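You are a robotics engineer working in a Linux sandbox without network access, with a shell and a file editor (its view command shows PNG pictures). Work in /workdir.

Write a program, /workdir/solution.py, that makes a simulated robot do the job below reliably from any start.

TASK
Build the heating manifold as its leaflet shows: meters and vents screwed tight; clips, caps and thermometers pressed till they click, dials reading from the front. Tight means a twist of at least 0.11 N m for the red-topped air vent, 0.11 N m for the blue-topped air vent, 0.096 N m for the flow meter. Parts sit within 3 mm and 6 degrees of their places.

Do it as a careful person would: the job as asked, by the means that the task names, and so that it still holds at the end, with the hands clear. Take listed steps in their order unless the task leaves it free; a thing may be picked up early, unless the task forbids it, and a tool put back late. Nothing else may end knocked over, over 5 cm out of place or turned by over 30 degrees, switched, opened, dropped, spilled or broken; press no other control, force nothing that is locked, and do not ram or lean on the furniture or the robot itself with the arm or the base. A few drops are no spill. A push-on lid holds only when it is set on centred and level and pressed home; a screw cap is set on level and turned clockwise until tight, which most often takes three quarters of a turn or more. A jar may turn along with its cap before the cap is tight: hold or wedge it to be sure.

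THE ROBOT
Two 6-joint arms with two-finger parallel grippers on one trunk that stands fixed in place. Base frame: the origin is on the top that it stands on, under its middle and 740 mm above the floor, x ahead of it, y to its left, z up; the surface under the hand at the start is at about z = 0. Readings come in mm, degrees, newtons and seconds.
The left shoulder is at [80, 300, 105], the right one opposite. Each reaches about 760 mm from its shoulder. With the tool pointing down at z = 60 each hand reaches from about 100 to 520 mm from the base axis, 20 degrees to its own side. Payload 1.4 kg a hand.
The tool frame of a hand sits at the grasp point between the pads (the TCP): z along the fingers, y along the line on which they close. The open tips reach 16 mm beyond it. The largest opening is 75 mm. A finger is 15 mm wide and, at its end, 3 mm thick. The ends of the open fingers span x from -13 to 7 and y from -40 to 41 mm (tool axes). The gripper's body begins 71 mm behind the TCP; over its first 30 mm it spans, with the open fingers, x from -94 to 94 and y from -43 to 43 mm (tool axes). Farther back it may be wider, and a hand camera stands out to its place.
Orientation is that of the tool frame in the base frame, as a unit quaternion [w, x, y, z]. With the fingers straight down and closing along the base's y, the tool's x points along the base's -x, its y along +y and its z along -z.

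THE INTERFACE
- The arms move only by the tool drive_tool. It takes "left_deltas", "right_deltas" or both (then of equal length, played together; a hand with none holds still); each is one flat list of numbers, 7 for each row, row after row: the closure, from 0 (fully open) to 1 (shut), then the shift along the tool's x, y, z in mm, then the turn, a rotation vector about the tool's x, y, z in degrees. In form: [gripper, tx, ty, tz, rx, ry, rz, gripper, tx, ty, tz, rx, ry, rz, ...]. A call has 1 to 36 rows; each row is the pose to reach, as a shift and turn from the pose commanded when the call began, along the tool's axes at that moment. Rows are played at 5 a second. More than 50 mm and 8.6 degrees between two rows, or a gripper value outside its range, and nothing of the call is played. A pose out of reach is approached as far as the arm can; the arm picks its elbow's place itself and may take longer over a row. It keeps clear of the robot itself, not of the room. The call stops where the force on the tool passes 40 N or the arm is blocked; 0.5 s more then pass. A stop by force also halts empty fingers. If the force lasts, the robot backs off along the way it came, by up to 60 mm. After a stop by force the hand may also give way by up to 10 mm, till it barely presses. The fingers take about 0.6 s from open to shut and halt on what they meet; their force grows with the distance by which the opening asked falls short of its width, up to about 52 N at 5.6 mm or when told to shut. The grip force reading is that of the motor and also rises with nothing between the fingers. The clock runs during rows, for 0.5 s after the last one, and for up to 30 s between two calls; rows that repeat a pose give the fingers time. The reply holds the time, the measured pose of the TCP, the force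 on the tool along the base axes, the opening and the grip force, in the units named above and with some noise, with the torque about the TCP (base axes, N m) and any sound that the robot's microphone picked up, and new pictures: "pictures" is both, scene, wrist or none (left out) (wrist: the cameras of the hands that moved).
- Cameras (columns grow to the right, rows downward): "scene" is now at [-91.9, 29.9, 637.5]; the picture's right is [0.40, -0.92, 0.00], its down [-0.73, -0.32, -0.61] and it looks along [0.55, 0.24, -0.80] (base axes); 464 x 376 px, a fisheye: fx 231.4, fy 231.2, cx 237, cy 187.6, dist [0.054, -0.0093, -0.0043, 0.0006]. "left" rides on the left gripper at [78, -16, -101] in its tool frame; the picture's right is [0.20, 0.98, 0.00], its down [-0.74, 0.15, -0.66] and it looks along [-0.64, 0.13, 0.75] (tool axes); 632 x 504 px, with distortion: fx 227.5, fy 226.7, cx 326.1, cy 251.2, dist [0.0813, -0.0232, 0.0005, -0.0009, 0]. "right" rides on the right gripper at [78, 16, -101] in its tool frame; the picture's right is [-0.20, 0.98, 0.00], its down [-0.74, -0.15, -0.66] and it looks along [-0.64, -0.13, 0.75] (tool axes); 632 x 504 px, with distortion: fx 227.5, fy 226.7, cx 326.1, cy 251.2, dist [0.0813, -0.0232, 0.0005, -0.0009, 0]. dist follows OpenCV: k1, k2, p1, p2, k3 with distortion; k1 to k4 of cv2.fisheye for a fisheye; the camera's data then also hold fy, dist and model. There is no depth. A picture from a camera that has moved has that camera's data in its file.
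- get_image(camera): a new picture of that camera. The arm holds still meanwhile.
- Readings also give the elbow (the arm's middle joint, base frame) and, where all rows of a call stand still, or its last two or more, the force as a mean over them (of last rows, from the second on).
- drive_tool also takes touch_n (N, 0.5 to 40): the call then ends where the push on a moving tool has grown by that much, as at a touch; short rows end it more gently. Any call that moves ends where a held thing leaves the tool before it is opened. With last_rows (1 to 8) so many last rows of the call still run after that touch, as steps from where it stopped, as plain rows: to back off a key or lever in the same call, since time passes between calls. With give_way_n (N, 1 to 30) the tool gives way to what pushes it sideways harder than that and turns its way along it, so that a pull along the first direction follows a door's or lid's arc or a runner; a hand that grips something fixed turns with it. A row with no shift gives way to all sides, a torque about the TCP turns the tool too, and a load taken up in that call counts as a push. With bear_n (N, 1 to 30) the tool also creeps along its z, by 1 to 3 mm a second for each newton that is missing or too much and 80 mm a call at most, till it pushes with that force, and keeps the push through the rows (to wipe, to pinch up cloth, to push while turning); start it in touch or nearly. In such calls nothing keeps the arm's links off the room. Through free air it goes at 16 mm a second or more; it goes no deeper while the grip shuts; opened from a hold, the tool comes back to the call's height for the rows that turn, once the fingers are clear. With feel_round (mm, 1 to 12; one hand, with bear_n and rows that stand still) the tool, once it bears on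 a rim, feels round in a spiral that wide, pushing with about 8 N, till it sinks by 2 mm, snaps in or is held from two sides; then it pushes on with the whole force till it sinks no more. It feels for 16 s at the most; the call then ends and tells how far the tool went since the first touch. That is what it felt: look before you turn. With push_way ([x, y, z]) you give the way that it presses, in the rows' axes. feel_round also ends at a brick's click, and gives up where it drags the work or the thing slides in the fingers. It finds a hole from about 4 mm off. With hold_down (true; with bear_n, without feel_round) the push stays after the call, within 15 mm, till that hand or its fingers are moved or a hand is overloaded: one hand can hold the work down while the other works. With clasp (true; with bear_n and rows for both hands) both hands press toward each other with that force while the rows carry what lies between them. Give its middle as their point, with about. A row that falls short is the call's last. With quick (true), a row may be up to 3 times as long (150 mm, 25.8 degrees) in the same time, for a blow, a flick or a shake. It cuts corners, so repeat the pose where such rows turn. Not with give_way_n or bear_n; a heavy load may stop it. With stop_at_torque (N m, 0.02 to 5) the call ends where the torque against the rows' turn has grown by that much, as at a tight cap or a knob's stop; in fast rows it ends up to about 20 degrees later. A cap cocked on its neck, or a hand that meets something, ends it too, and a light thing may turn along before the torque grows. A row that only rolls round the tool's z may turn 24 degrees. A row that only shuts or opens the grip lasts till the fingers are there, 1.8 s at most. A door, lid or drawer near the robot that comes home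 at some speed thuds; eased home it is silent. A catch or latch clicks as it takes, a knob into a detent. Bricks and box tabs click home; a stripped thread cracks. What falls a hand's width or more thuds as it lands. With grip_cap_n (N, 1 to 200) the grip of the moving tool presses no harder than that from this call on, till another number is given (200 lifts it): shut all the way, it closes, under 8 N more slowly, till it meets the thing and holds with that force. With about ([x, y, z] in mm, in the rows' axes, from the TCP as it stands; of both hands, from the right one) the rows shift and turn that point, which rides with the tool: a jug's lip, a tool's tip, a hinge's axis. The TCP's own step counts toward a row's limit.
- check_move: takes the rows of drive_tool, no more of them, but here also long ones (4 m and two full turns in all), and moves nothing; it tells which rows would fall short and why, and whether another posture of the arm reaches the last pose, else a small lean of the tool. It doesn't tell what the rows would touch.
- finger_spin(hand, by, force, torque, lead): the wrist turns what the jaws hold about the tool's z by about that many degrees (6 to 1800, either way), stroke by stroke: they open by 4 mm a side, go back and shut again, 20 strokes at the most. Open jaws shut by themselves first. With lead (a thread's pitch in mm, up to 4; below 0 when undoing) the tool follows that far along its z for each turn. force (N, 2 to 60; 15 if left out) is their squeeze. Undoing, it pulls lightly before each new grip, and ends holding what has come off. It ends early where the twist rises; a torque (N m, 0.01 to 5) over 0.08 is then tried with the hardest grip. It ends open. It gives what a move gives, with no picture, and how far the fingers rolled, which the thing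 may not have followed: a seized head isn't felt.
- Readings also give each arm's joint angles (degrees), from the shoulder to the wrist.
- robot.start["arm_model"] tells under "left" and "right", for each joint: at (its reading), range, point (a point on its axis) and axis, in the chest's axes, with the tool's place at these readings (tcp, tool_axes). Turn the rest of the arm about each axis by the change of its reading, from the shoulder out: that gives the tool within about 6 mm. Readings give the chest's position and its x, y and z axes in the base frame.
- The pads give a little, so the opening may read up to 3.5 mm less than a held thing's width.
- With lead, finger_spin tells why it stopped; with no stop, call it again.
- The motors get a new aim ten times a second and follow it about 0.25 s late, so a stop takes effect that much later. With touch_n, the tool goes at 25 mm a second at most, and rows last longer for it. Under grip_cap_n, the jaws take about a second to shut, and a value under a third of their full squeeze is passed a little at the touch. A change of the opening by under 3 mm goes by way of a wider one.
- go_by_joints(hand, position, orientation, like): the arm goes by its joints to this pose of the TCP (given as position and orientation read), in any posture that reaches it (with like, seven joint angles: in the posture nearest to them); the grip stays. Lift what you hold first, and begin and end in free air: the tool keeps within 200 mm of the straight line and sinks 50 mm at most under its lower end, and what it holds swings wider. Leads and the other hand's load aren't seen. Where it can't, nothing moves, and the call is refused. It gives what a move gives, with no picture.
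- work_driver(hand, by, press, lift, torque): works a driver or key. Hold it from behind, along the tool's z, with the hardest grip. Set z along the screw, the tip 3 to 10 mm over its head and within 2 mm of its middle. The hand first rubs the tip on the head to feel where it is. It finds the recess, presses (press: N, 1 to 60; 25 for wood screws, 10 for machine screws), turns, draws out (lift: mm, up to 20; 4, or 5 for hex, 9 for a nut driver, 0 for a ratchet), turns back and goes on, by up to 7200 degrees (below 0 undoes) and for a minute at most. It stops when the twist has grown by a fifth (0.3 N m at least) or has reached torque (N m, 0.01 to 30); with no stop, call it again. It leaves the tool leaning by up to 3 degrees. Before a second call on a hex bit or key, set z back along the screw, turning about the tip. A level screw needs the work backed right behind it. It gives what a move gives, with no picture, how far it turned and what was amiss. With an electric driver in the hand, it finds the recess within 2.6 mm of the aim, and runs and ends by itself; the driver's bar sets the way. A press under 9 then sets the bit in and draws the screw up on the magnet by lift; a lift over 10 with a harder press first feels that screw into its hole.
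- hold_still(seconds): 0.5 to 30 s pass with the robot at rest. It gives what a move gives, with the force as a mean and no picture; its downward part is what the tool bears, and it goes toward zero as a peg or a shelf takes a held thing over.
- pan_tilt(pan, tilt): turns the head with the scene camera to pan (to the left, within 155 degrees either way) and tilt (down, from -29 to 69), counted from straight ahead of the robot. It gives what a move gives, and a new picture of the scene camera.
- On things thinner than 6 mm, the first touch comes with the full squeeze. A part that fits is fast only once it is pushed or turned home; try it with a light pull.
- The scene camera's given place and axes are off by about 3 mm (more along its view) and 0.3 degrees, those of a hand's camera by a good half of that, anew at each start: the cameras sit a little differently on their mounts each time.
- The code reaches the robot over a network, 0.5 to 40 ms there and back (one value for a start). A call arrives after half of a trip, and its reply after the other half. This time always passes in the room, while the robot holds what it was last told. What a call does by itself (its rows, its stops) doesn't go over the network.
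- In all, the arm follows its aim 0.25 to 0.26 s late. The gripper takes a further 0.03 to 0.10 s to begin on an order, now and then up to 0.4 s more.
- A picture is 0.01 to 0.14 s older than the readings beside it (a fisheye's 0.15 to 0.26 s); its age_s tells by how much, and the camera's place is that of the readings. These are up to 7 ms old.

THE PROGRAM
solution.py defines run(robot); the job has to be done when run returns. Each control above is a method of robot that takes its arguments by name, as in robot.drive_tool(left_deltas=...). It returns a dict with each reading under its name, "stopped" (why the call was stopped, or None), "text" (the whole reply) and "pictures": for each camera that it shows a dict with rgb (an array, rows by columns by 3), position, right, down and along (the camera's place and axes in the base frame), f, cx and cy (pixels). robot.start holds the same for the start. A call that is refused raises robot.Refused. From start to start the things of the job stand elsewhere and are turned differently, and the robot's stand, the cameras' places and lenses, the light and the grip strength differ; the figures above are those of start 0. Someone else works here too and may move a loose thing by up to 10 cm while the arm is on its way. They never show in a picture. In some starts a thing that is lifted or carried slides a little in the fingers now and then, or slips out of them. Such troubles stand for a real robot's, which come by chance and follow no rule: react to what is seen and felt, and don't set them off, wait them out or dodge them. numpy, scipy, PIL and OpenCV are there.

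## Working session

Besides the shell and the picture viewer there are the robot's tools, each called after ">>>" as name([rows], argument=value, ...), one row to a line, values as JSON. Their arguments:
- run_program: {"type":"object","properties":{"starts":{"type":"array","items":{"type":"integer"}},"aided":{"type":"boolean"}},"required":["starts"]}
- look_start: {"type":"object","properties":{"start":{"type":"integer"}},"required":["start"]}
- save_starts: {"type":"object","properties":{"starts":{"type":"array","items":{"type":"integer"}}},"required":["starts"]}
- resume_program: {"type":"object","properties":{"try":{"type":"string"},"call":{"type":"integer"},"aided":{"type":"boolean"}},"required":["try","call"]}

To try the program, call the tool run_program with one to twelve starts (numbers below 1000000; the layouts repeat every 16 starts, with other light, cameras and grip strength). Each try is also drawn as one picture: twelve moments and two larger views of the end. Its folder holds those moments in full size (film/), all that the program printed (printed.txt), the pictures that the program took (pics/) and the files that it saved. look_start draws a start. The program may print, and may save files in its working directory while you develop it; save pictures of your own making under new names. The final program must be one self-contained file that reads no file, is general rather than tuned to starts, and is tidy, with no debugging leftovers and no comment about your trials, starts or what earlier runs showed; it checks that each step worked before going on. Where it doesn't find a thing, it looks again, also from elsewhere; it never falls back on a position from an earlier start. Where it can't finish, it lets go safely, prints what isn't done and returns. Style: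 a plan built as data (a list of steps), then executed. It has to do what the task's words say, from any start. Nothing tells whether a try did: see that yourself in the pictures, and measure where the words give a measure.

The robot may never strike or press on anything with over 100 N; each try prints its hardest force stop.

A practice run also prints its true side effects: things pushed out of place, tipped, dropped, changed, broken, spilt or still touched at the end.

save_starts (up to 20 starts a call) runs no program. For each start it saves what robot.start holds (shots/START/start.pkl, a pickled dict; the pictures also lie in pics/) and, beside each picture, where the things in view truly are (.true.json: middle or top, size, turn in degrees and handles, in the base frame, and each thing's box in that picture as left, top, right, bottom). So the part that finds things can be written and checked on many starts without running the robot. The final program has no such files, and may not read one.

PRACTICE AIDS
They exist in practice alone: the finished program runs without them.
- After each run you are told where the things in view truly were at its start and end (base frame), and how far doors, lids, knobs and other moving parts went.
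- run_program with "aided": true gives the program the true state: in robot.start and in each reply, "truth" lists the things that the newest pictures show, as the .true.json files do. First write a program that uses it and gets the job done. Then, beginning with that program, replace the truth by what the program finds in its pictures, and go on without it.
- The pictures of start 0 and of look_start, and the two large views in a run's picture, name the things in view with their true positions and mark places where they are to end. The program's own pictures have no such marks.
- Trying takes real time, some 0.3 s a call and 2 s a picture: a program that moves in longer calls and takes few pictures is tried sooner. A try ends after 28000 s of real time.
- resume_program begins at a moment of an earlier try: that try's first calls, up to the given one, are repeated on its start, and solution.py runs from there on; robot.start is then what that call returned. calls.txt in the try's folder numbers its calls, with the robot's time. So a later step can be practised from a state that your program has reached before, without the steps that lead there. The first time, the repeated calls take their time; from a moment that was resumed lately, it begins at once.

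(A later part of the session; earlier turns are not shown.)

```bash
cd /workdir && cat src/85_handling.py
```

```text
# ---------------------------------------------------------------------------
# Picking up, carrying and setting down
# ---------------------------------------------------------------------------

EMPTY = 5.0


def aligned(frame, goal, kind):
    """Of the poses in which a part is at the goal, the one nearest to its present pose."""
    if kind.round:
        return pose(goal[:3, 3], swing(frame[:3, 2], goal[:3, 2]) @ frame[:3, :3])
    return min(goal @ kind.turns, key=lambda option: norm(twist_to(frame, option)[3:]))


def holding_pose(arm, goal):
    """The tool's pose at which the held part is at the goal."""
    return aligned(arm.pose @ arm.in_hand, goal, arm.held.kind) @ inv(arm.in_hand)


def height_over(arm, goal):
    """How far the held part is above the goal."""
    return (arm.pose @ arm.in_hand)[2, 3] - goal[2, 3]


def true_grip(arm):
    """The grip in which an arm holds its part by now."""
    grip = copy.copy(arm.grip)
    grip.frame = inv(arm.in_hand)
    return grip


class Handler(Scout):
    """Moves loose parts."""

    def spot(self, arm, part, spread, least):
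        """Measures the place of a part that is about to be gripped."""
        before, picture = part.pose, self.look(arm)
        support = self.world.sight(picture, part, spread, arm.bodies())
        snap("spot", picture, [part], self.world.things + arm.bodies())
        trace("spot", support, twist_to(before, part.pose))
        if support < least:
            part.pose = before
            self.world.lose(part, in_vain=True)
            raise Trouble(f"the {part.kind.name} is not where it was seen")

    def pick(self, transfer):
        """Grips a part and lifts it clear."""
        arm, grip, part = transfer.arm, transfer.grip, transfer.part
        relative = inv(part.pose) @ transfer.start
        arm.opening = grip.width + PLAY
        hover = withdrawn(arm, transfer.start, LIFT)
        self.travel(arm, hover, hover)
        self.spot(arm, part, 3, 0.35)
        if norm(twist_to(transfer.start, part.pose @ relative)[:3]) > 7:
            raise Trouble(f"the {part.kind.name} has shifted")
        arm.come_down(part.pose @ relative, LIFT, 2)
        self.spot(arm, part, 1.5, 0.22)
        if norm(twist_to(arm.pose, part.pose @ relative)[:3] * [1, 1, 0.5]) > 2.8:
            arm.come_down(part.pose @ relative, 6, 2)
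        arm.open_to(0, grip_cap_n=200)
        trace("shut", arm.width, twist_to(arm.pose, part.pose @ relative))
        if abs(arm.width - grip.width) > 4:
            arm.open_to(max(grip.width, arm.width) + PLAY)
            self.world.lose(part, in_vain=True)
            raise Trouble(f"the fingers did not close on the {part.kind.name}")
        arm.held, arm.grip, part.held, arm.model.load = part, grip, True, part.kind.load
        arm.in_hand = self.squeezed(inv(arm.pose) @ part.pose, relative, transfer)
        arm.withdraw(LIFT + 20 * part.kind.load)
        self.check_hold(arm)

    @staticmethod
    def squeezed(in_hand, relative, transfer):
        """A part's pose in the hand once the closing pads have centred and squared it."""
        kind = transfer.part.kind
        across = unit(in_hand[1, :3] * [1, 1, 0]) if kind.round or kind in DIALS else relative[:3, 1]
        point = apply(in_hand @ relative, EZ * transfer.grip.depth)
        return pose(point * [1, 0, 1], swing(in_hand[:3, :3] @ across, EY)) @ pose(-point) @ in_hand

    def let_go(self, arm):
        """Takes the part out of the arm's care, and returns it."""
        part = arm.held
        part.pose = arm.pose @ arm.in_hand
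        arm.held, part.held, arm.model.load = None, False, 0
        return part

    def check_hold(self, arm):
        if arm.width < EMPTY:
            part = self.let_go(arm)
            self.world.lose(part)
            raise Trouble(f"the {part.kind.name} slipped out of the fingers")

    def gauge(self, arm):
        """Measures how the part sits in the hand. Tells whether it has slid."""
        self.check_hold(arm)
        part, picture, before, fits = arm.held, self.look(arm), arm.in_hand, []
        tool = arm.pose
        for slide in (2, 5, 10):
            part.pose = tool @ before
            shifts = np.vstack([tool[:3, :3] * [slide, 0.3, slide], np.zeros((3, 3))])
            turning = screws(apply(tool, EZ * 8), tool[:3, :3].T, part.pose[:3, 3]) * [0.3, 2 * slide, 0.4]
            support = self.world.measure(picture, part, np.c_[shifts, turning], arm.bodies())
            fits.append((support - slide / 150, part.pose))
            if support > (0.38 if part.kind in BARS else 0.52):
                break
        support, part.pose = max(fits, key=lambda one: one[0])
        snap("gauge", picture, [part], self.world.things + arm.bodies())
        trace("gauge", np.array([one[0] * 10 for one in fits]), twist_to(before, inv(tool) @ part.pose))
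        if support < 0.25:
            raise Trouble(f"the {part.kind.name} is not to be made out in the hand")
        arm.in_hand = inv(tool) @ part.pose
        if part.kind in VENTS:
            self.check_colour(part, View(picture, arm.bodies()))
        return norm(twist_to(before, arm.in_hand)) > 5

    def check_colour(self, vent, view):
        """A lying vent may have hidden its top, so the two may have been taken for each other."""
        for other in self.world.parts:
            if other.kind in VENTS and other is not vent and not other.fitted:
                gains = [view.gains(Thing(kind.shape, vent.pose, kind))[0, 0] for kind in (vent.kind, other.kind)]
                trace("colour", np.array(gains))
                if gains[1] > gains[0] + 40:
                    self.world.lose(other)
                    raise Trouble("the vent in the hand has the other colour")

    def bring(self, arm, goal, entry):
        """Brings the held part to just above where it enters its place; goal() tells that place."""
        kind, grip = arm.held.kind, arm.grip
        for _ in range(3):
            (cost,), (tool,) = grip_costs(arm, self.world.room(), kind, goal(), entry + 10, [grip])
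            if not np.isfinite(cost):
                raise Trouble(f"the {kind.name} cannot be set in as it is held")
            self.travel(arm, withdrawn(arm, tool, entry + 10), raised(tool, entry + 10))
            if not self.gauge(arm):
                break
            grip = true_grip(arm)
            arm.withdraw(8)
        arm.come_down(raised(holding_pose(arm, goal()), entry + 2.5), 6, 0.7)
        self.check_hold(arm)

    def release(self, arm, rise=LIFT):
        """Opens the fingers and takes the hand away. Returns the part."""
        arm.ease()
        part = self.let_go(arm)
        arm.open_to(max(arm.grip.width, arm.width) + PLAY)
        arm.withdraw(rise)
        return part

    def set_down(self, arm, goal):
        """Sets the held part down at a stopover."""
        self.bring(arm, lambda: goal, 2)
        arm.follow(arm.line(raised(holding_pose(arm, goal), -2.5 - 4 * arm.held.kind.load), 2))
        trace("down", height_over(arm, goal))
        part = self.release(arm)
        part.pose = aligned(part.pose, goal, part.kind)

    def put_aside(self, arm):
        """Sets the held part down wherever there is room, by feel, and forgets where it is."""
        room, part, grip = self.world.room(), arm.held, true_grip(arm)
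        part.pose = arm.pose @ arm.in_hand
        offers = [grip_costs(arm, room, part.kind, stop, LIFT, [grip]) for stop in stopovers(room, part)]
        if not offers:
            raise Trouble(f"there is no room to put the {part.kind.name} down")
        _, (tool,) = min(offers, key=lambda offer: offer[0][0])
        self.travel(arm, withdrawn(arm, tool, 30))
        arm.follow(arm.line(raised(tool, 12), 10) + arm.line(raised(tool, -4), 3, raised(tool, 12)))
        self.world.lose(self.release(arm))

    def recover(self):
        """Gets the hands clear and empty, and finds the parts that have gone missing."""
        busy = [arm for arm in self.arms if not arm.parked]
        for arm in busy:
            if arm.held and arm.width < EMPTY:
                self.world.lose(self.let_go(arm))
            if arm.pose[2, 3] < 170:
                arm.withdraw(min(170 - arm.pose[2, 3], 45))
            if arm.held:
                self.put_aside(arm)
        if self.world.missing():
            self.hunt([self.overview(), *(self.view(self.look(arm)) for arm in busy)])
```

```bash
cd /workdir && cat src/80_looking.py src/70_finding.py
```

```text
# ---------------------------------------------------------------------------
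# Going about and looking
# ---------------------------------------------------------------------------


class Trouble(Exception):
    """Something did not go as planned."""


def reaching(arm, place, tilt, roll, lean=0):
    """A tool pose at a place: tilted away from the arm's base, leaning sideways and rolled about itself."""
    turn = rot(EZ * heading(np.array(place) - arm.kin.base)) @ rot(-EY * tilt) @ rot(EX * lean)
    return pose(place, turn @ rot(EZ * roll) @ DOWN)


class Lookout:
    """The poses from which a hand's camera can survey the table, and what it sees from them."""

    def __init__(self, arm):
        self.arm, self.lens = arm, Picture(arm.robot.start["pictures"][arm.side])
        self.lens.pose = arm.camera_pose()
        self.blind = cv2.dilate(np.uint8(View(self.lens, arm.bodies()).masked), np.ones((31, 31))) > 0
        self.lens.pose = np.eye(4)
        random = np.random.default_rng(0)
        draws = random.uniform((-100, 170, 140, -5, -100, -30), (100, 560, 220, 35, 100, 30), (3000, 6))
        self.frames = np.array([reaching(arm, arm.kin.base + rot(EZ * bearing) @ (reach, 0, z), *turns)
                                for bearing, reach, z, *turns in draws])
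        self.frames = self.frames[(arm.model.reach(self.frames)[1] > 10) & (self.frames[:, 1, 3] * arm.sign > -150)]

    def clarity(self, frames, points):
        """How well each point shows from each tool pose, from 0 to 1."""
        cameras = frames @ self.arm.model.camera
        rays = points - cameras[:, None, :3, 3]
        pixels = self.lens.project(rays @ cameras[:, :3, :3])
        u, v = np.clip(pixels, 0, self.lens.size - 1).astype(int).transpose(2, 0, 1)
        shown = self.lens.inside(pixels, 25) & ~self.blind[v, u]
        return shown * np.clip((500 - norm(rays)) / 200, 0, 1) * np.clip((-unit(rays)[..., 2] - 0.45) / 0.35, 0, 1)

    def best(self, room, points, worth):
        """The free pose that shows most of what is worth seeing, and how much that is."""
        values = self.clarity(self.frames, points) @ worth
        order = np.argsort(-values)[:150]
        free = (hand_margins(self.arm, room, self.frames[order], FULL_OPENING) >= 18).all(-1)
        best = order[free.argmax()]
        return values[best] * free.any(), self.frames[best]


class Scout:
    """Two arms that take turns, and the cameras."""

    def __init__(self, robot):
        self.robot, self.world = robot, World()
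        self.arms = [Arm(robot, side, self.world.estimate) for side in ("left", "right")]
        self.head, self.lookouts = Head(self.world.estimate), [Lookout(arm) for arm in self.arms]

    def in_view_of(self, arm):
        if arm.held:
            arm.held.pose = arm.pose @ arm.in_hand
        return arm.bodies() + [arm.held] * bool(arm.held)

    def view(self, picture):
        return View(picture, [body for arm in self.arms for body in arm.links() + self.in_view_of(arm)])

    def look(self, arm):
        """A picture from a hand, located by the landmarks in it."""
        arm.model.unsettle()
        picture = arm.picture()
        self.world.locate(picture, arm, self.in_view_of(arm))
        return picture

    def overview(self):
        view = self.view(self.head.take(self.robot.pan_tilt(pan=0, tilt=55)))
        if self.world.plate:
            self.world.locate(view.picture, self.head, view.robot)
        return view

    def travel(self, arm, goal, then=None):
        """Takes the hand through free air to a pose, and then straight on to another."""
        for other in self.arms:
            if other is not arm and goal is not arm.parking:
                self.park(other)
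        arm.model.unsettle()
        path = arm.paced(free_way(arm, self.world.room(), arm.model.angles_for(goal)))
        if not (arm.follow(path) if then is None else arm.arrive(path + arm.line(then, 15, goal))):
            raise Trouble("the arm was stopped on its way")

    def park(self, arm):
        if not arm.parked:
            self.travel(arm, arm.parking)

    def survey(self):
        """Finds the kit, learns where the arms truly are by looking at it, and finds the parts."""
        world = self.world
        views = [self.view(self.head.take(self.robot.start))]
        for arm in self.arms:
            self.park(arm)
        overview = self.overview()
        find_kit(world, [*views, overview])
        if not world.locate(overview.picture, self.head, overview.robot):
            raise Trouble("the plate and the trays are not to be seen")
        world.mark(world.plate, [0.01] * 3)
        map_clutter(world, [*views, overview])
        views = []
        for arm in self.arms[::-1]:
            for place, tilt, roll in CHECK_VIEWS:
                place = apply(world.plate.pose, np.array(place) * [1, arm.sign, 1])
                frames = np.array([reaching(arm, place, more, roll * arm.sign) for more in range(tilt, 70, 2)])
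                able = (arm.model.reach(frames)[1] > 5) & (hand_margins(arm, world.room(), frames, FULL_OPENING) > 12).all(-1)
                if able.any():
                    self.travel(arm, frames[able.argmax()])
                    views.append(self.view(self.look(arm)))
            views.append(self.overview())
        overview.picture.pose = self.head.camera_pose()
        self.hunt([overview, *views])

    def hunt(self, views):
        """Looks from one place after another till no part is missing. The first view is an overview."""
        world, search = self.world, Search(self.world)
        world.searching, unseen, arm = True, np.ones(CELLS)[::5, ::5], None
        points = np.dstack([GRID[::5, ::5], unseen * 20])
        try:
            for count in range(HUNT_VIEWS + 1):
                map_clutter(world, views)
                search.demand = max(1 - 0.03 * count, 0.7)
                search.add(views)
                if not world.missing() or count == HUNT_VIEWS:
                    break
                interest = search.interest(search.views[0])
                if world.last_seen is not None:
                    interest *= 1 + 5 * (norm(GRID - world.last_seen[:2]) < 130)
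                worth = (interest[::5, ::5] * unseen).ravel()
                chosen = np.argsort(-worth)[:500]
                offers = [(*lookout.best(world.room(), points.reshape(-1, 3)[chosen], worth[chosen]), lookout)
                          for lookout in self.lookouts]
                _, frame, lookout = max(offers, key=lambda offer: offer[0] * (1.5 if offer[2].arm is arm else 1))
                arm = lookout.arm
                arm.opening = FULL_OPENING
                trace("hunt", [kind.name for kind in world.missing()], arm.side, frame[:3, 3], len(search.doubtful))
                self.travel(arm, frame)
                views = [self.view(self.look(arm))]
                unseen *= 1 - 0.9 * lookout.clarity(frame[None], points.reshape(-1, 3)).reshape(unseen.shape)
            map_clutter(world, [])
            keep_views(search)
        finally:
            world.searching = False


# Views of the kit that show an arm's errors: a place over the plate on the arm's side, a least tilt and a roll.
CHECK_VIEWS = [((20, 330, 165), 15, -50), ((-30, 250, 140), 5, 60), ((0, 100, 140), 10, -80), ((20, 0, 130), 15, 80)]
HUNT_VIEWS = 14


# ---------------------------------------------------------------------------
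# Finding the plate, the trays, the clutter and the parts
# ---------------------------------------------------------------------------


def from_above(view, layer, z):
    """A layer of a view's pixels laid on the cells at this height, and which of the cells it shows."""
    points = np.dstack([GRID[::2, ::2], np.full(GRID[::2, ::2].shape[:2], z)])
    pixels = view.picture.project(points)
    rays = unit(points - view.eye)
    shown = view.picture.inside(pixels) & (rays[..., 2] < -0.35) & (rays @ view.picture.pose[:3, 2] > 0.4)
    pixels = pixels.astype(np.float32)
    shown &= cv2.remap(np.uint8(view.masked), pixels, None, cv2.INTER_NEAREST) == 0
    maps = [cv2.remap(np.float32(layer), pixels, None, cv2.INTER_LINEAR) * shown, np.float32(shown)]
    return [cv2.warpAffine(m, np.eye(2, 3) * 2, CELLS[::-1]) for m in maps]


def find_board(views, material, size, z, allowed):
    """The pose of a rectangle of this material on the table, with its middle in an allowed cell."""
    evidence = sum(from_above(view, np.clip(view.likes[material] - view.likes[TABLE], -SURE, SURE), z)[0]
                   for view in views)
    local = np.stack(np.mgrid[-110:111, -110:111], -1) * CELL
    best = -np.inf, None
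    for yaw in np.arange(-36, 37, 1.5):
        beyond = (abs(local @ rot(EZ * yaw)[:2, :2]) - np.array(size) / 2).max(-1)
        kernel = np.float32(np.where(beyond > 0, -1.0 * (beyond < 16), np.where(beyond > -16, 1, 0.3)))
        scores = np.where(allowed, cv2.filter2D(evidence, -1, kernel), -np.inf)
        cell = np.unravel_index(scores.argmax(), CELLS)
        best = max(best, (scores[cell], level_pose(*GRID[cell], 0, yaw)), key=lambda found: found[0])
    return best[1]


def find_kit(world, views):
    """Finds the plate ahead of the robot, the bars' tray on its left and the small parts' tray on its right."""
    x, y = GRID.transpose(2, 0, 1)
    ahead = (x > 140) & (x < 560)
    world.plate = Thing(PLATE_SHAPE, find_board(views, SLATE, PLATE_SIZE, PLATE_TOP, ahead & (abs(y) < 450)))
    for side, (size, holes) in zip((1, -1), TRAYS):
        beside = ahead & (abs(y - world.plate.pose[1, 3] - side * 340) < 120)
        frame = find_board(views, WOOD, size, TRAY_TOP, beside)
        world.trays.append(Thing(tray_shape(*size, holes), frame, holes=holes))
    for thing in world.things:
        world.mark(thing, [8, 8, 2.5])


def disc(radius):
    return cv2.getStructuringElement(cv2.MORPH_ELLIPSE, (2 * int(radius / CELL) + 1,) * 2)


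def map_clutter(world, views):
    """Whatever is neither bare table nor the kit, nor as small as a part, is kept clear of."""
    for view in views:
        table = cv2.medianBlur(np.uint8(view.likes[TABLE] > view.likes[1:].max(0)), 5)
        world.bare |= from_above(view, table, 0)[0] > 0.5
    world.bare |= cv2.dilate(np.uint8(world.heights(clutter=False) > 0), disc(6)) > 0
    bare = cv2.morphologyEx(np.uint8(world.bare), cv2.MORPH_OPEN, disc(4))
    bare = cv2.morphologyEx(bare, cv2.MORPH_CLOSE, disc(22)) > 0
    x, y = apply(inv(world.plate.pose), np.dstack([GRID, np.zeros(CELLS)]))[..., :2].transpose(2, 0, 1)
    tall = ((x > 100) & (abs(y) < 290)) | (GRID[..., 0] > np.percentile(GRID[bare][:, 0], 99))
    world.clutter = np.float32(np.where(bare, 0, np.where(tall, 400, 100)))
    for place, radius, height in (((0, 0), 55, 600), ((60, 300), 60, 160), ((60, -300), 60, 160)):
        world.clutter[norm(GRID - place) < radius] = height
    islands = cv2.connectedComponents(cv2.morphologyEx(np.uint8(world.clutter > 0), cv2.MORPH_OPEN, disc(50)))[1]
    world.field = ~np.isin(islands, islands[0, 0]) & (world.clutter <= 100)


def poses_of(kind):
    """The ways in which a part may rest, each at some turns about the vertical."""
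    yaws = np.arange(0, 180 if kind is CLIP else 360, min(30, 900 / kind.radius))
    return [about_z(yaw) @ rest for rest in kind.rests for yaw in ([0] if Thing((), rest, kind).spun else yaws)]


def lattice(reach, step):
    line = np.arange(-reach, reach + 0.01, step)
    return np.array([(x, y, 0) for x in line for y in line])


COARSE, MEDIUM, FINE = lattice(21, 3), lattice(10, 2), lattice(3, 1)


@dataclass(eq=False)
class Guess:
    """A part that may rest at this level, and how much of the views it would explain."""

    gain: float = -np.inf
    part: Thing = None
    level: float = 0.0
    merit: float = 0.0


def best_of(guesses):
    return max(guesses, key=lambda guess: guess.gain, default=Guess())


class Search:
    """Explains the odd patches in some views by parts that rest on the table, the trays or the plate."""

    def __init__(self, world):
        self.world, self.views, self.doubtful, self.demand = world, [], [], 1.0
        self.holes = np.array([apply(tray.pose, (x, y, 0)) for tray in world.trays for x, y, _ in tray.holes])
        self.ground = np.zeros(CELLS)

    def add(self, views):
        """Takes in new views and looks in them for the parts that are missing: plain ones first, then doubtful ones."""
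        world = self.world
        self.ground = np.where(world.field, 0.0, -1.0)
        for board, top in [(world.plate, PLATE_TOP)] + [(tray, TRAY_TOP) for tray in world.trays]:
            self.ground[board.tops()[:2]] = top
        for view in views:
            view.reset(world.things, cv2.erode(np.uint8(world.field), disc(4)) > 0)
        self.views += views
        sunk = [Guess(0, Thing(INSERT.shape, pose(hole + EZ * (TRAY_TOP - INSERT.sink)), INSERT), TRAY_TOP - INSERT.sink)
                for hole in self.holes]
        for among in (BARS, KINDS[2:]):
            for material in (RED, BLUE, BLACK, BRASS):
                for view, pixel in itertools.islice(self.signs(views, material), 30):
                    kinds = [kind for kind in world.missing() if kind in among and material in kind.signs]
                    if not kinds:
                        break
                    self.judge(best_of([self.explain(view, pixel, material, kind) for kind in kinds]), self.demand + 0.25)
            again = [guess for guess in self.doubtful + sunk if guess.part.kind in among]
            self.doubtful = [guess for guess in self.doubtful if guess.part.kind not in among]
            for guess in sorted(again, key=lambda guess: -guess.merit):
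                if guess.part.kind in world.missing():
                    self.judge(self.polish(guess, self.clearest(guess.part)), self.demand)

    def signs(self, views, material):
        """Odd patches, the largest first, and no more than three for one place."""
        patches = [(radius, view, pixel) for view in views for pixel, radius in zip(*view.patches(material))]
        rays = []
        for radius, view, pixel in sorted(patches, key=lambda patch: -patch[0]):
            ray = np.vstack([view.picture.on_level(pixel, z) for z in range(10, 71, 6)])
            plausible = 1.5 < radius / view.scale(ray[3]) < 25 and view.odd(material, *pixel)
            if plausible and sum(norm(ray - other).min() < 9 for other in rays) < 3:
                rays.append(ray)
                yield view, pixel

    def clearest(self, part):
        """The views that show a part from nearest by."""
        points = apply(part.pose, part.kind.middle + np.outer((-110, 0, 110) if part.kind in BARS else 0, EX))
        scales = [sum(map(view.shows, points)) for view in self.views]
        return [self.views[i] for i in np.argsort(scales)[:-5:-1] if scales[i]]

    def shifted(self, part, level, views, shifts):
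        """The best of some shifts of a part, among those at which something bears it at this level."""
        places = (part.pose[:3, 3] if part.upright else part.middle) + shifts
        if level in (0, PLATE_TOP, TRAY_TOP):
            shifts = shifts[self.ground[cells_of(places)] == level]
        else:
            shifts = shifts[norm((places[:, None] - self.holes)[..., :2]).min(1) < 2.5]
        if not len(shifts) or not views:
            return Guess()
        gains = sum(view.gains(part, shifts)[0] for view in views) * (1 if part.upright else 0.9)
        return Guess(gains.max(), Thing(part.shape, moved(part.pose, shifts[gains.argmax()]), part.kind), level)

    def explain(self, view, pixel, material, kind):
        """The best guess at a part of this kind whose sign is at this pixel."""
        tries = {}
        for frame in poses_of(kind):
            sign = apply(frame, kind.signs[material])
            for level in {0, PLATE_TOP, TRAY_TOP, TRAY_TOP - kind.sink * (frame[2, 2] > 0.95)}:
                part = Thing(kind.shape, moved(frame, view.picture.on_level(pixel, level + sign[2])[0] - sign), kind)
                guess = self.shifted(part, level, [view], COARSE)
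                facing = frame[:2, 0] > 0 if kind in BARS else [abs(frame[2, 2]) < 0.95 and frame[0, 2] > 0]
                ways = (level, *frame[2, :3].round(), *facing)
                tries[ways] = best_of([guess, tries.get(ways, Guess())])
        tries = [guess for guess in sorted(tries.values(), key=lambda guess: -guess.gain)[:5] if guess.gain > 0]
        views = self.clearest(tries[0].part) if tries else []
        return best_of([self.polish(guess, self.clearest(guess.part) if kind in BARS else views) for guess in tries])

    def polish(self, guess, views):
        best = self.shifted(guess.part, guess.level, views, MEDIUM)
        for step in (1, 0.4, 0) if best.part and not best.part.spun else (0,) * bool(best.part):
            part = best.part
            for yaw in np.unique([-step, step]) * min(12, 400 / part.kind.radius):
                frame = pose(part.middle) @ about_z(yaw) @ pose(-part.middle) @ part.pose
                best = best_of([best, self.shifted(Thing(part.shape, frame, part.kind), best.level, views, FINE)])
        return best

    def overlaps(self, part):
        """Whether a part would reach into a known one."""
        x, y, _ = part.tops()
        heights = self.world.heights([self.world.plate, *self.world.trays], clutter=False)
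        return (heights[x, y] > 0).mean() > 0.25

    def judge(self, guess, demand):
        """Takes a guess into the world if its colours and its outline are confirmed from near enough."""
        part = guess.part
        views = self.clearest(part) if guess.gain > 0 else []
        gains = np.array([view.gains(part)[:, 0] for view in views] + [(0, 30)])
        share = gains[:, 0].sum() / gains[:, 1].sum()
        if share < 0.22 or self.world.refuted(part) or self.overlaps(part):
            return
        fits = [(0, part.pose)]
        for i in np.argsort(-gains[:-1, 1])[:2]:
            if views[i].scale(part.middle) > 0.45:
                part.pose = fits[0][1]
                fits.append((self.world.sight(views[i].picture, part, 1.5, views[i].robot), part.pose))
        support, part.pose = max(fits, key=lambda one: one[0])
        guess.merit = share + support
        trace("offer", part, (demand, share), support)
        if support > 0.38 * self.demand and guess.merit > demand:
            self.world.parts.append(part)
            for view in self.views:
                view.draw(part)
        elif support > 0.2 or len(fits) == 1:
            rivals = [old for old in self.doubtful if norm(part.middle - old.part.middle) < 10]
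            best = max([guess, *rivals], key=lambda one: one.merit)
            self.doubtful = [old for old in self.doubtful if old not in rivals] + [best]

    def interest(self, overview):
        """How much a closer look is worth at each cell: where the overview is odd or blind, and at doubtful parts."""
        odd = cv2.medianBlur(np.uint8((overview.best - overview.expected > 20) & ~overview.taken), 3)
        odd, shown = from_above(overview, odd, 12)
        interest = cv2.dilate(odd, disc(10)) + 0.1 * (1.1 - shown)
        for guess in self.doubtful:
            interest += 3 * (norm(GRID - guess.part.middle[:2]) < 16)
        return interest * (self.ground >= 0) * (GRID[..., 0] > 0)
```

```bash
cd /workdir && cat src/75_planning.py src/65_world.py
```

```text
# ---------------------------------------------------------------------------
# Choosing grips and ways
# ---------------------------------------------------------------------------

PLAY, LIFT, STOPOVER = 12.0, 16.0, 14.0
STOPOVER_PLACES = [(200, 0), (200, 120), (200, -120), (330, 0), (220, -300), (220, 300), (330, -430), (330, 430)]
TUCKED = np.array([0, -12, 85, 62, 90, 0])


def finger_points():
    """Points on a finger whose inner face is at y = 0."""
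    points = []
    for z in (16, 11, 5, -2, -10, -19, -28, -38, -50, -62):
        back, inner, outer = [np.interp(-z, -FINGER[:, 0], column) for column in FINGER.T[1:]]
        xs = np.linspace(back, FINGER_FRONT, int((FINGER_FRONT - back) / 9) + 2)
        points += [(x, outer, z) for x in xs] + [(x, inner, z) for x in xs[[0, -1]]]
    return np.array(points)


def body_points(sign):
    """Points on the palm, the camera and the wrist."""
    palm = itertools.product(np.linspace(-94, 8, 8), np.linspace(-44, 44, 7), (-70,))
    rim = itertools.product((-94, 8), np.linspace(-44, 44, 5), (-88, -106))
    camera = itertools.product((62, 78, 94), np.array([-18, 0, 18]) - 16 * sign, (-85, -101, -119))
    bracket = itertools.product((25, 44), (-25, 0, 25), (-100, -125))
    wrist = [(36 * np.cos(a) - 44, 36 * np.sin(a), z) for a in np.arange(8) * np.pi / 4 for z in (-135, -165, -200)]
    return np.array([*palm, *rim, *camera, *bracket, *wrist], float)


FINGER_POINTS = finger_points()
BODY_POINTS = {sign: body_points(sign) for sign in (-1, 1)}


def spread_out(frames, points):
    return points @ np.swapaxes(frames[..., :3, :3], -1, -2) + frames[..., None, :3, 3]


def segment_distance(points, start, end):
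    way = (end - start)[..., None, :]
    along = np.clip(((points - start[..., None, :]) * way).sum(-1) / (way * way).sum(-1), 0, 1)
    return norm(points - start[..., None, :] - along[..., None] * way)


def hand_margins(arm, room, frames, opening):
    """The least room that the fingertips, the fingers and the rest of the arm have at each pose."""
    finger = FINGER_POINTS + EY * opening / 2
    fingers = np.minimum(*[room.around(spread_out(frames, finger * [1, side, 1])) for side in (-1, 1)])
    tips = FINGER_POINTS[:, 2] > 0
    points = spread_out(frames, BODY_POINTS[arm.sign])
    shoulder, elbow, end = arm.kin.skeleton(arm.model.reach(frames)[0])
    own = np.minimum(segment_distance(points[..., ::2, :], shoulder, elbow),
                     segment_distance(points[..., ::2, :], shoulder * 0 + arm.kin.base, shoulder)).min(-1) - 56
    across = unit(np.cross(end - shoulder, EZ))
    forearm = np.stack([elbow + (end - elbow) * t + across * y - EZ * 40 for t in (0, 0.4, 0.7, 1) for y in (-35, 0, 35)], -2)
    body = np.minimum(room.around(np.concatenate([points, forearm], -2)).min(-1), own)
    return np.stack([fingers[..., tips].min(-1), fingers[..., ~tips].min(-1), body], -1)


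def crowding(margins):
    """What it costs to have so little room; infinite if the hand would touch."""
    cost = (np.array([2.0, 8.0, 24.0]) / np.maximum(margins, 0.5)).sum(-1)
    return np.where((margins >= [1, 2, 6]).all(-1), cost, np.inf)


def raised(frames, height):
    out = np.array(frames)
    out[..., 2, 3] += height
    return out


def withdrawn(arm, frames, rise):
    """The poses from which the hand comes down on these: above and behind them, leaning as the wrist needs."""
    out = raised(frames, rise)
    out[..., :3, 3] += 50 * unit(EZ - out[..., :3, 2])
    lean = np.clip(arm.model.reach(out)[0][..., 3] - 82, 0, 15) * 1.5
    across = unit(np.cross(out[..., :3, 3] - arm.kin.base, EZ))
    out[..., :3, :3] = Rotation.from_rotvec(across * lean[..., None] * RAD).as_matrix() @ out[..., :3, :3]
    return out


def station_costs(arm, room, frames, opening, rise):
    """What it costs the arm to work at each of these poses, coming down the last rise mm straight."""
    stages = np.stack([frames, raised(frames, rise / 2), raised(frames, rise), withdrawn(arm, frames, rise)], 1)
    angles, spare = arm.model.reach(stages)
    spare = np.where(abs(angles[:, 0] - angles[:, -1]).max(-1) < 60, spare.min(1), 0)
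    costs, able = np.full(len(frames), np.inf), spare > 2
    costs[able] = crowding(hand_margins(arm, room, stages[able], opening).min(1)) + 12 / spare[able]
    return costs


def grip_costs(arm, room, kind, frame, rise, holds=None):
    """For each grip of a part at this pose: its least cost, and the tool's pose for that."""
    holds = holds or kind.grips
    frames = frame @ kind.turns @ np.array([grip.frame for grip in holds])[:, None]
    widths = np.array([grip.width for grip in holds])
    costs = np.zeros(frames.shape[:2])
    for width in set(widths):
        some = frames[widths == width]
        costs[widths == width] = station_costs(arm, room, some.reshape(-1, 4, 4), width + PLAY, rise).reshape(len(some), -1)
    costs += (frames[..., 2, 1] / 0.25) ** 2
    return costs.min(1), frames[np.arange(len(frames)), costs.argmin(1)]


def stopovers(room, part):
    """Poses at free places on the table in which a part may be set down, upright or lying as it does."""
    grid = np.array([(x, y, 0) for x in range(120, 560, 20) for y in range(-760, 761, 20)], float)
    bare = room.layers[..., -1] <= MARGINS[-1]
    ring = np.array([rot(EZ * a) @ EX * 25 for a in range(0, 360, 60)])
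    grid = grid[bare[cells_of(grid[:, None] + ring)].all(1)]
    kind, frames = part.kind, []
    lying = min(kind.rests, key=lambda rest: abs(rest[2, 2] - part.pose[2, 2])
                + (not kind.round) * norm(abs(rest[2, :2]) - abs(part.pose[2, :2])))
    for rest in [kind.rests[0]] + [lying] * (lying is not kind.rests[0]):
        for yaw in [0] if kind.round and abs(rest[2, 2]) > 0.95 else range(0, 360, 45):
            frame = about_z(yaw) @ rest
            free = grid[bare[cells_of(grid[:, None] + apply(frame, kind.hull[::3]))].all(1)]
            spots = {tuple(free[norm(free[:, :2] - wish).argmin()]) for wish in STOPOVER_PLACES if len(free)}
            frames += [pose(spot) @ frame for spot in sorted(spots)]
    return frames


@dataclass
class Transfer:
    """One carrying of a part: by which arm and grip, from which pose of the tool, to which pose of the part."""

    arm: Arm
    grip: Grip
    part: Thing
    start: np.ndarray
    goal: np.ndarray
    final: bool
    cost: float


def choose_transfer(arms, room, part, seat, rise, penalties):
    """The first transfer of the cheapest way of a part to its seat, with up to two stopovers."""
    kind = part.kind
    own = np.array([grip.cost + penalties.get(grip, 0) for grip in kind.grips])

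    def costs(frame, height):
        return np.array([grip_costs(arm, room, kind, frame, height)[0] for arm in arms])

    start, tools = map(np.array, zip(*[grip_costs(arm, room, kind, part.pose, LIFT) for arm in arms]))
    start += own / 2 + np.array([[penalties.get(arm, 0)] for arm in arms])
    ends = [costs(seat, rise) + own]
    goals = [seat]
    if (start + ends[0]).min() > STOPOVER + 10:
        stops = stopovers(room, part)
        at = [costs(stop, LIFT) + own / 4 for stop in stops]
        direct = [(cost + ends[0]).min() + STOPOVER for cost in at]
        onward = np.min([cost + rest for cost, rest in zip(at, direct)] + ends, 0)
        ends += [cost + (cost + onward).min() + STOPOVER for cost in at]
        goals += stops
    totals = start + np.array(ends)
    goal, arm, grip = np.unravel_index(totals.argmin(), totals.shape)
    if np.isfinite(totals.min()):
        return Transfer(arms[arm], kind.grips[grip], part, tools[arm, grip], goals[goal], goal == 0, totals.min())


def choose_clearing(arms, room, part, places):
    """The cheapest transfer of a part to a stopover that is well away from these places."""
    transfers = []
    for arm in arms:
        start, tools = grip_costs(arm, room, part.kind, part.pose, LIFT)
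        for stop in stopovers(room, part):
            costs = start + grip_costs(arm, room, part.kind, stop, LIFT)[0] + [grip.cost for grip in part.kind.grips]
            best = costs.argmin()
            if np.isfinite(costs[best]) and norm(np.array(places) - stop[:3, 3]).min() > 130:
                transfers.append(Transfer(arm, part.kind.grips[best], part, tools[best], stop, False, costs[best]))
    return min(transfers, key=lambda transfer: transfer.cost, default=None)


@dataclass
class Stroke:
    """A way to turn a part clockwise: by which arm and grip, from which pose of the tool and how far."""

    arm: Arm
    grip: Grip
    start: np.ndarray
    span: float
    cost: float


def choose_stroke(arms, room, part, penalties):
    """The cheapest stroke in which the hand swings round a part's axis without meeting its neighbours."""
    kind, strokes = part.kind, []
    for arm, grip in itertools.product(arms, kind.grips):
        if grip.width == kind.grips[0].width and -30 <= grip.tilt <= 75:
            tools = pose(part.pose[:3, 3]) @ kind.turns @ grip.frame
            worst = costs = station_costs(arm, room, tools, grip.width + PLAY, 8)
            for count in range(1, 9):
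                worst = np.maximum(worst, np.roll(costs, count))
                cost = worst.min() + grip.cost + 70 / count + penalties.get(grip, 0) + penalties.get(arm, 0)
                strokes.append(Stroke(arm, grip, tools[worst.argmin()], count * 15, cost))
    best = min(strokes, key=lambda stroke: stroke.cost)
    return best if np.isfinite(best.cost) else None


def free_way(arm, room, goal):
    """The corners of a way through free air to these joint readings: over an arch, if need be."""
    best = -np.inf, None
    for tuck, lift in ((0, 0), (0, 6), (0.15, 6), (0, 12), (0.3, 12), (0.6, 8), (0.3, 22), (1, 0), (1, 15)):
        corners = [end + tuck * (TUCKED - end) * [0, 1, 1, 1, 1, 0] + lift * np.array([0, -1, 0, 1, 0, 0])
                   for end in (arm.angles, goal)]
        corners = [*np.clip(corners, *(arm.kin.range + [4, -4]).T), goal] if tuck or lift else [goal]
        frames = np.array([arm.model.tool_pose(angles) for angles in arm.paced(corners, 14, 5)])
        margins = hand_margins(arm, room, frames, arm.width).min(-1)
        if arm.held:
            load = spread_out(frames @ arm.in_hand, arm.held.kind.hull)
            margins = np.minimum(margins, room.around(load).min(-1))
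        ends = np.minimum(norm(frames[:, :3, 3] - frames[0, :3, 3]), norm(frames[:, :3, 3] - frames[-1, :3, 3]))
        spare = (margins - np.clip(ends / 3, 1, 18)).min()
        if spare >= 0:
            return corners
        best = max(best, (spare, corners), key=lambda way: way[0])
    return best[1]


# ---------------------------------------------------------------------------
# What is where, and how much room there is around it
# ---------------------------------------------------------------------------

PLANAR = np.eye(6)[:, [0, 1, 5]]
CELL, CORNER, CELLS = 2.0, np.array([-240.0, -900.0]), (560, 930)
GRID = np.stack(np.meshgrid(*[np.arange(n) * CELL + c for n, c in zip(CELLS, CORNER)], indexing="ij"), -1)
MARGINS = np.array([1, 2, 4, 6, 9, 13, 18, 24])


def level_pose(x, y, z, yaw):
    return pose((x, y, z), rot(EZ * yaw))


def cells_of(points):
    cells = np.clip(np.rint((points[..., :2] - CORNER) / CELL).astype(int), 0, np.array(CELLS) - 1)
    return cells[..., 0], cells[..., 1]


class Thing(Body):
    """A part, the plate or a tray. One that serves as a landmark has its place in the estimate."""

    def __init__(self, shape, frame, kind=None, holes=()):
        super().__init__(shape, frame)
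        self.kind, self.holes = kind, holes
        self.index, self.fitted, self.relief = None, False, (None, None)

    @property
    def middle(self):
        return apply(self.pose, self.kind.middle)

    @property
    def upright(self):
        return self.pose[2, 2] > 0.95

    @property
    def spun(self):
        """Whether its outline stays the same as it turns about the vertical."""
        return (self.kind.round or self.kind in DIALS) and abs(self.pose[2, 2]) > 0.95

    def place(self):
        return np.r_[self.pose[:2, 3], heading(self.pose[:, 0])]

    def tops(self):
        """The cells that it covers and its height over them."""
        if self.relief[0] is None or abs(apply(self.relief[0], np.eye(3) * 150) - apply(self.pose, np.eye(3) * 150)).max() > 0.5:
            outline = self.edges(EZ * 1e4)[0]
            xs, ys = [np.arange(cell.min(), cell.max() + 1) for cell in cells_of(outline)]
            grid = np.stack(np.meshgrid(xs, ys, indexing="ij"), -1).reshape(-1, 2)
            eye = np.r_[outline.mean(0)[:2], 1e5]
            rays = unit(np.c_[grid * CELL + CORNER, np.zeros(len(grid))] - eye)
            depth = cast([self], eye, rays)[0]
            hit = np.isfinite(depth)
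            self.relief = self.pose, (grid[hit, 0], grid[hit, 1], eye[2] + depth[hit] * rays[hit, 2])
        return self.relief[1]


class Room:
    """A map of heights, swollen by each of the margins."""

    def __init__(self, heights):
        self.heights = heights
        layers = []
        for margin in MARGINS:
            kernel = cv2.getStructuringElement(cv2.MORPH_ELLIPSE, (2 * int(margin / CELL) + 1,) * 2)
            layers.append(cv2.dilate(heights, kernel) + np.float32(margin))
        self.layers = np.stack(layers, -1)

    def around(self, points):
        """The margin that each point keeps."""
        return np.r_[0, MARGINS][(points[..., 2:] > self.layers[cells_of(points)]).sum(-1)]


class World:
    """The things on the table."""

    def __init__(self):
        self.estimate = Estimate()
        self.plate, self.trays, self.parts, self.searching = None, [], [], True
        self.clutter = np.float32(np.where(GRID[..., 0] > 500, 400, 0))
        self.misses, self.last_seen = [], None
        self.bare, self.field = np.zeros(CELLS, bool), np.zeros(CELLS, bool)

    @property
    def things(self):
        return [thing for thing in [self.plate, *self.trays, *self.parts] if thing and not thing.held]

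    def missing(self):
        return [kind for kind in KINDS if sum(part.kind is kind for part in self.parts) < kind.count]

    def lose(self, part, in_vain=False):
        """Forgets where a part is."""
        self.parts.remove(part)
        self.last_seen = part.middle
        self.misses += [part] * in_vain

    def refuted(self, part):
        """Whether such a part was twice looked for in vain at this place."""
        return sum(miss.kind is part.kind and norm(miss.middle - part.middle) < 8 for miss in self.misses) > 1

    def room(self, without=()):
        """The room for the arms. During a search, a part may stand anywhere."""
        return Room(np.maximum(self.heights(without), np.float32(70 * self.searching)))

    def heights(self, without=(), clutter=True):
        heights = self.clutter * clutter
        for thing in self.things:
            if thing not in without:
                x, y, z = thing.tops()
                heights[x, y] = np.maximum(heights[x, y], z)
        return heights

    def mark(self, thing, spread):
        """Makes a landmark of a thing, known to within this spread of x, y and yaw."""
        if thing.index is None:
            thing.index = self.estimate.add(thing.place(), spread)
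        self.estimate.reset(thing.index, thing.place(), spread)

    def sync(self):
        for thing in self.things:
            if thing.index is not None:
                x, y, yaw = self.estimate.mean[thing.index]
                thing.pose = level_pose(x, y, thing.pose[2, 3], yaw)

    def locate(self, picture, camera, hand=()):
        """Lays the landmarks on the picture, and learns from that where they and the camera are."""
        estimate = self.estimate
        marks = [thing for thing in self.things if thing.index is not None]
        others = [thing for thing in self.things if thing.index is None] + list(hand)
        picture.pose = camera.camera_pose()

        def jacobian():
            return np.vstack([camera.camera_jacobian()] + [np.eye(len(estimate.mean))[m.index] for m in marks])

        cov = jacobian() @ estimate.cov @ jacobian().T * 2 + 1e-6 * np.eye(6 + 3 * len(marks))
        bounds = [0, *range(6, len(cov) + 1, 3)]
        roots = [np.linalg.cholesky(cov[a:b, a:b]) for a, b in zip(bounds, bounds[1:])]
        state, gained, support, weight = fit(picture, marks, others, roots[0], [PLANAR @ r for r in roots[1:]])
        good = support @ weight > max(25, 0.3 * weight.sum())
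        if good:
            root = block_diag(*roots)
            beyond = root @ (np.linalg.solve(gained + 1e-4 * np.eye(len(state)), gained @ state + state) - state)
            eye, places = picture.pose, [m.place() for m in marks]

            def measure():
                errors = [wrap(place - estimate.mean[m.index]) for place, m in zip(places, marks)]
                return jacobian(), np.concatenate([twist_to(camera.camera_pose(), eye), *errors]) + beyond

            estimate.update(measure, np.linalg.inv(root).T @ gained @ np.linalg.inv(root) / 4)
        self.sync()
        picture.pose = camera.camera_pose()
        return good

    def measure(self, picture, part, spread, hand):
        """Fits a part to the picture within a spread, and tells how well its edges were met."""
        others = [thing for thing in self.things if thing is not part] + hand
        support = fit(picture, [part], others, None, [spread])[2][0]
        if part.kind in DIALS and angle_between(picture.pose[:3, 3] - part.middle, part.pose[:3, 2]) < 65:
            part.pose = part.pose @ about_z(dial_spin(picture, part))
        return support

    def sight(self, picture, part, spread, hand):
        """The same for a part that rests on something level."""
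        turning = 0 if part.spun else spread * 40 / part.kind.radius
        return self.measure(picture, part, PLANAR * [spread, spread, turning], hand)
```

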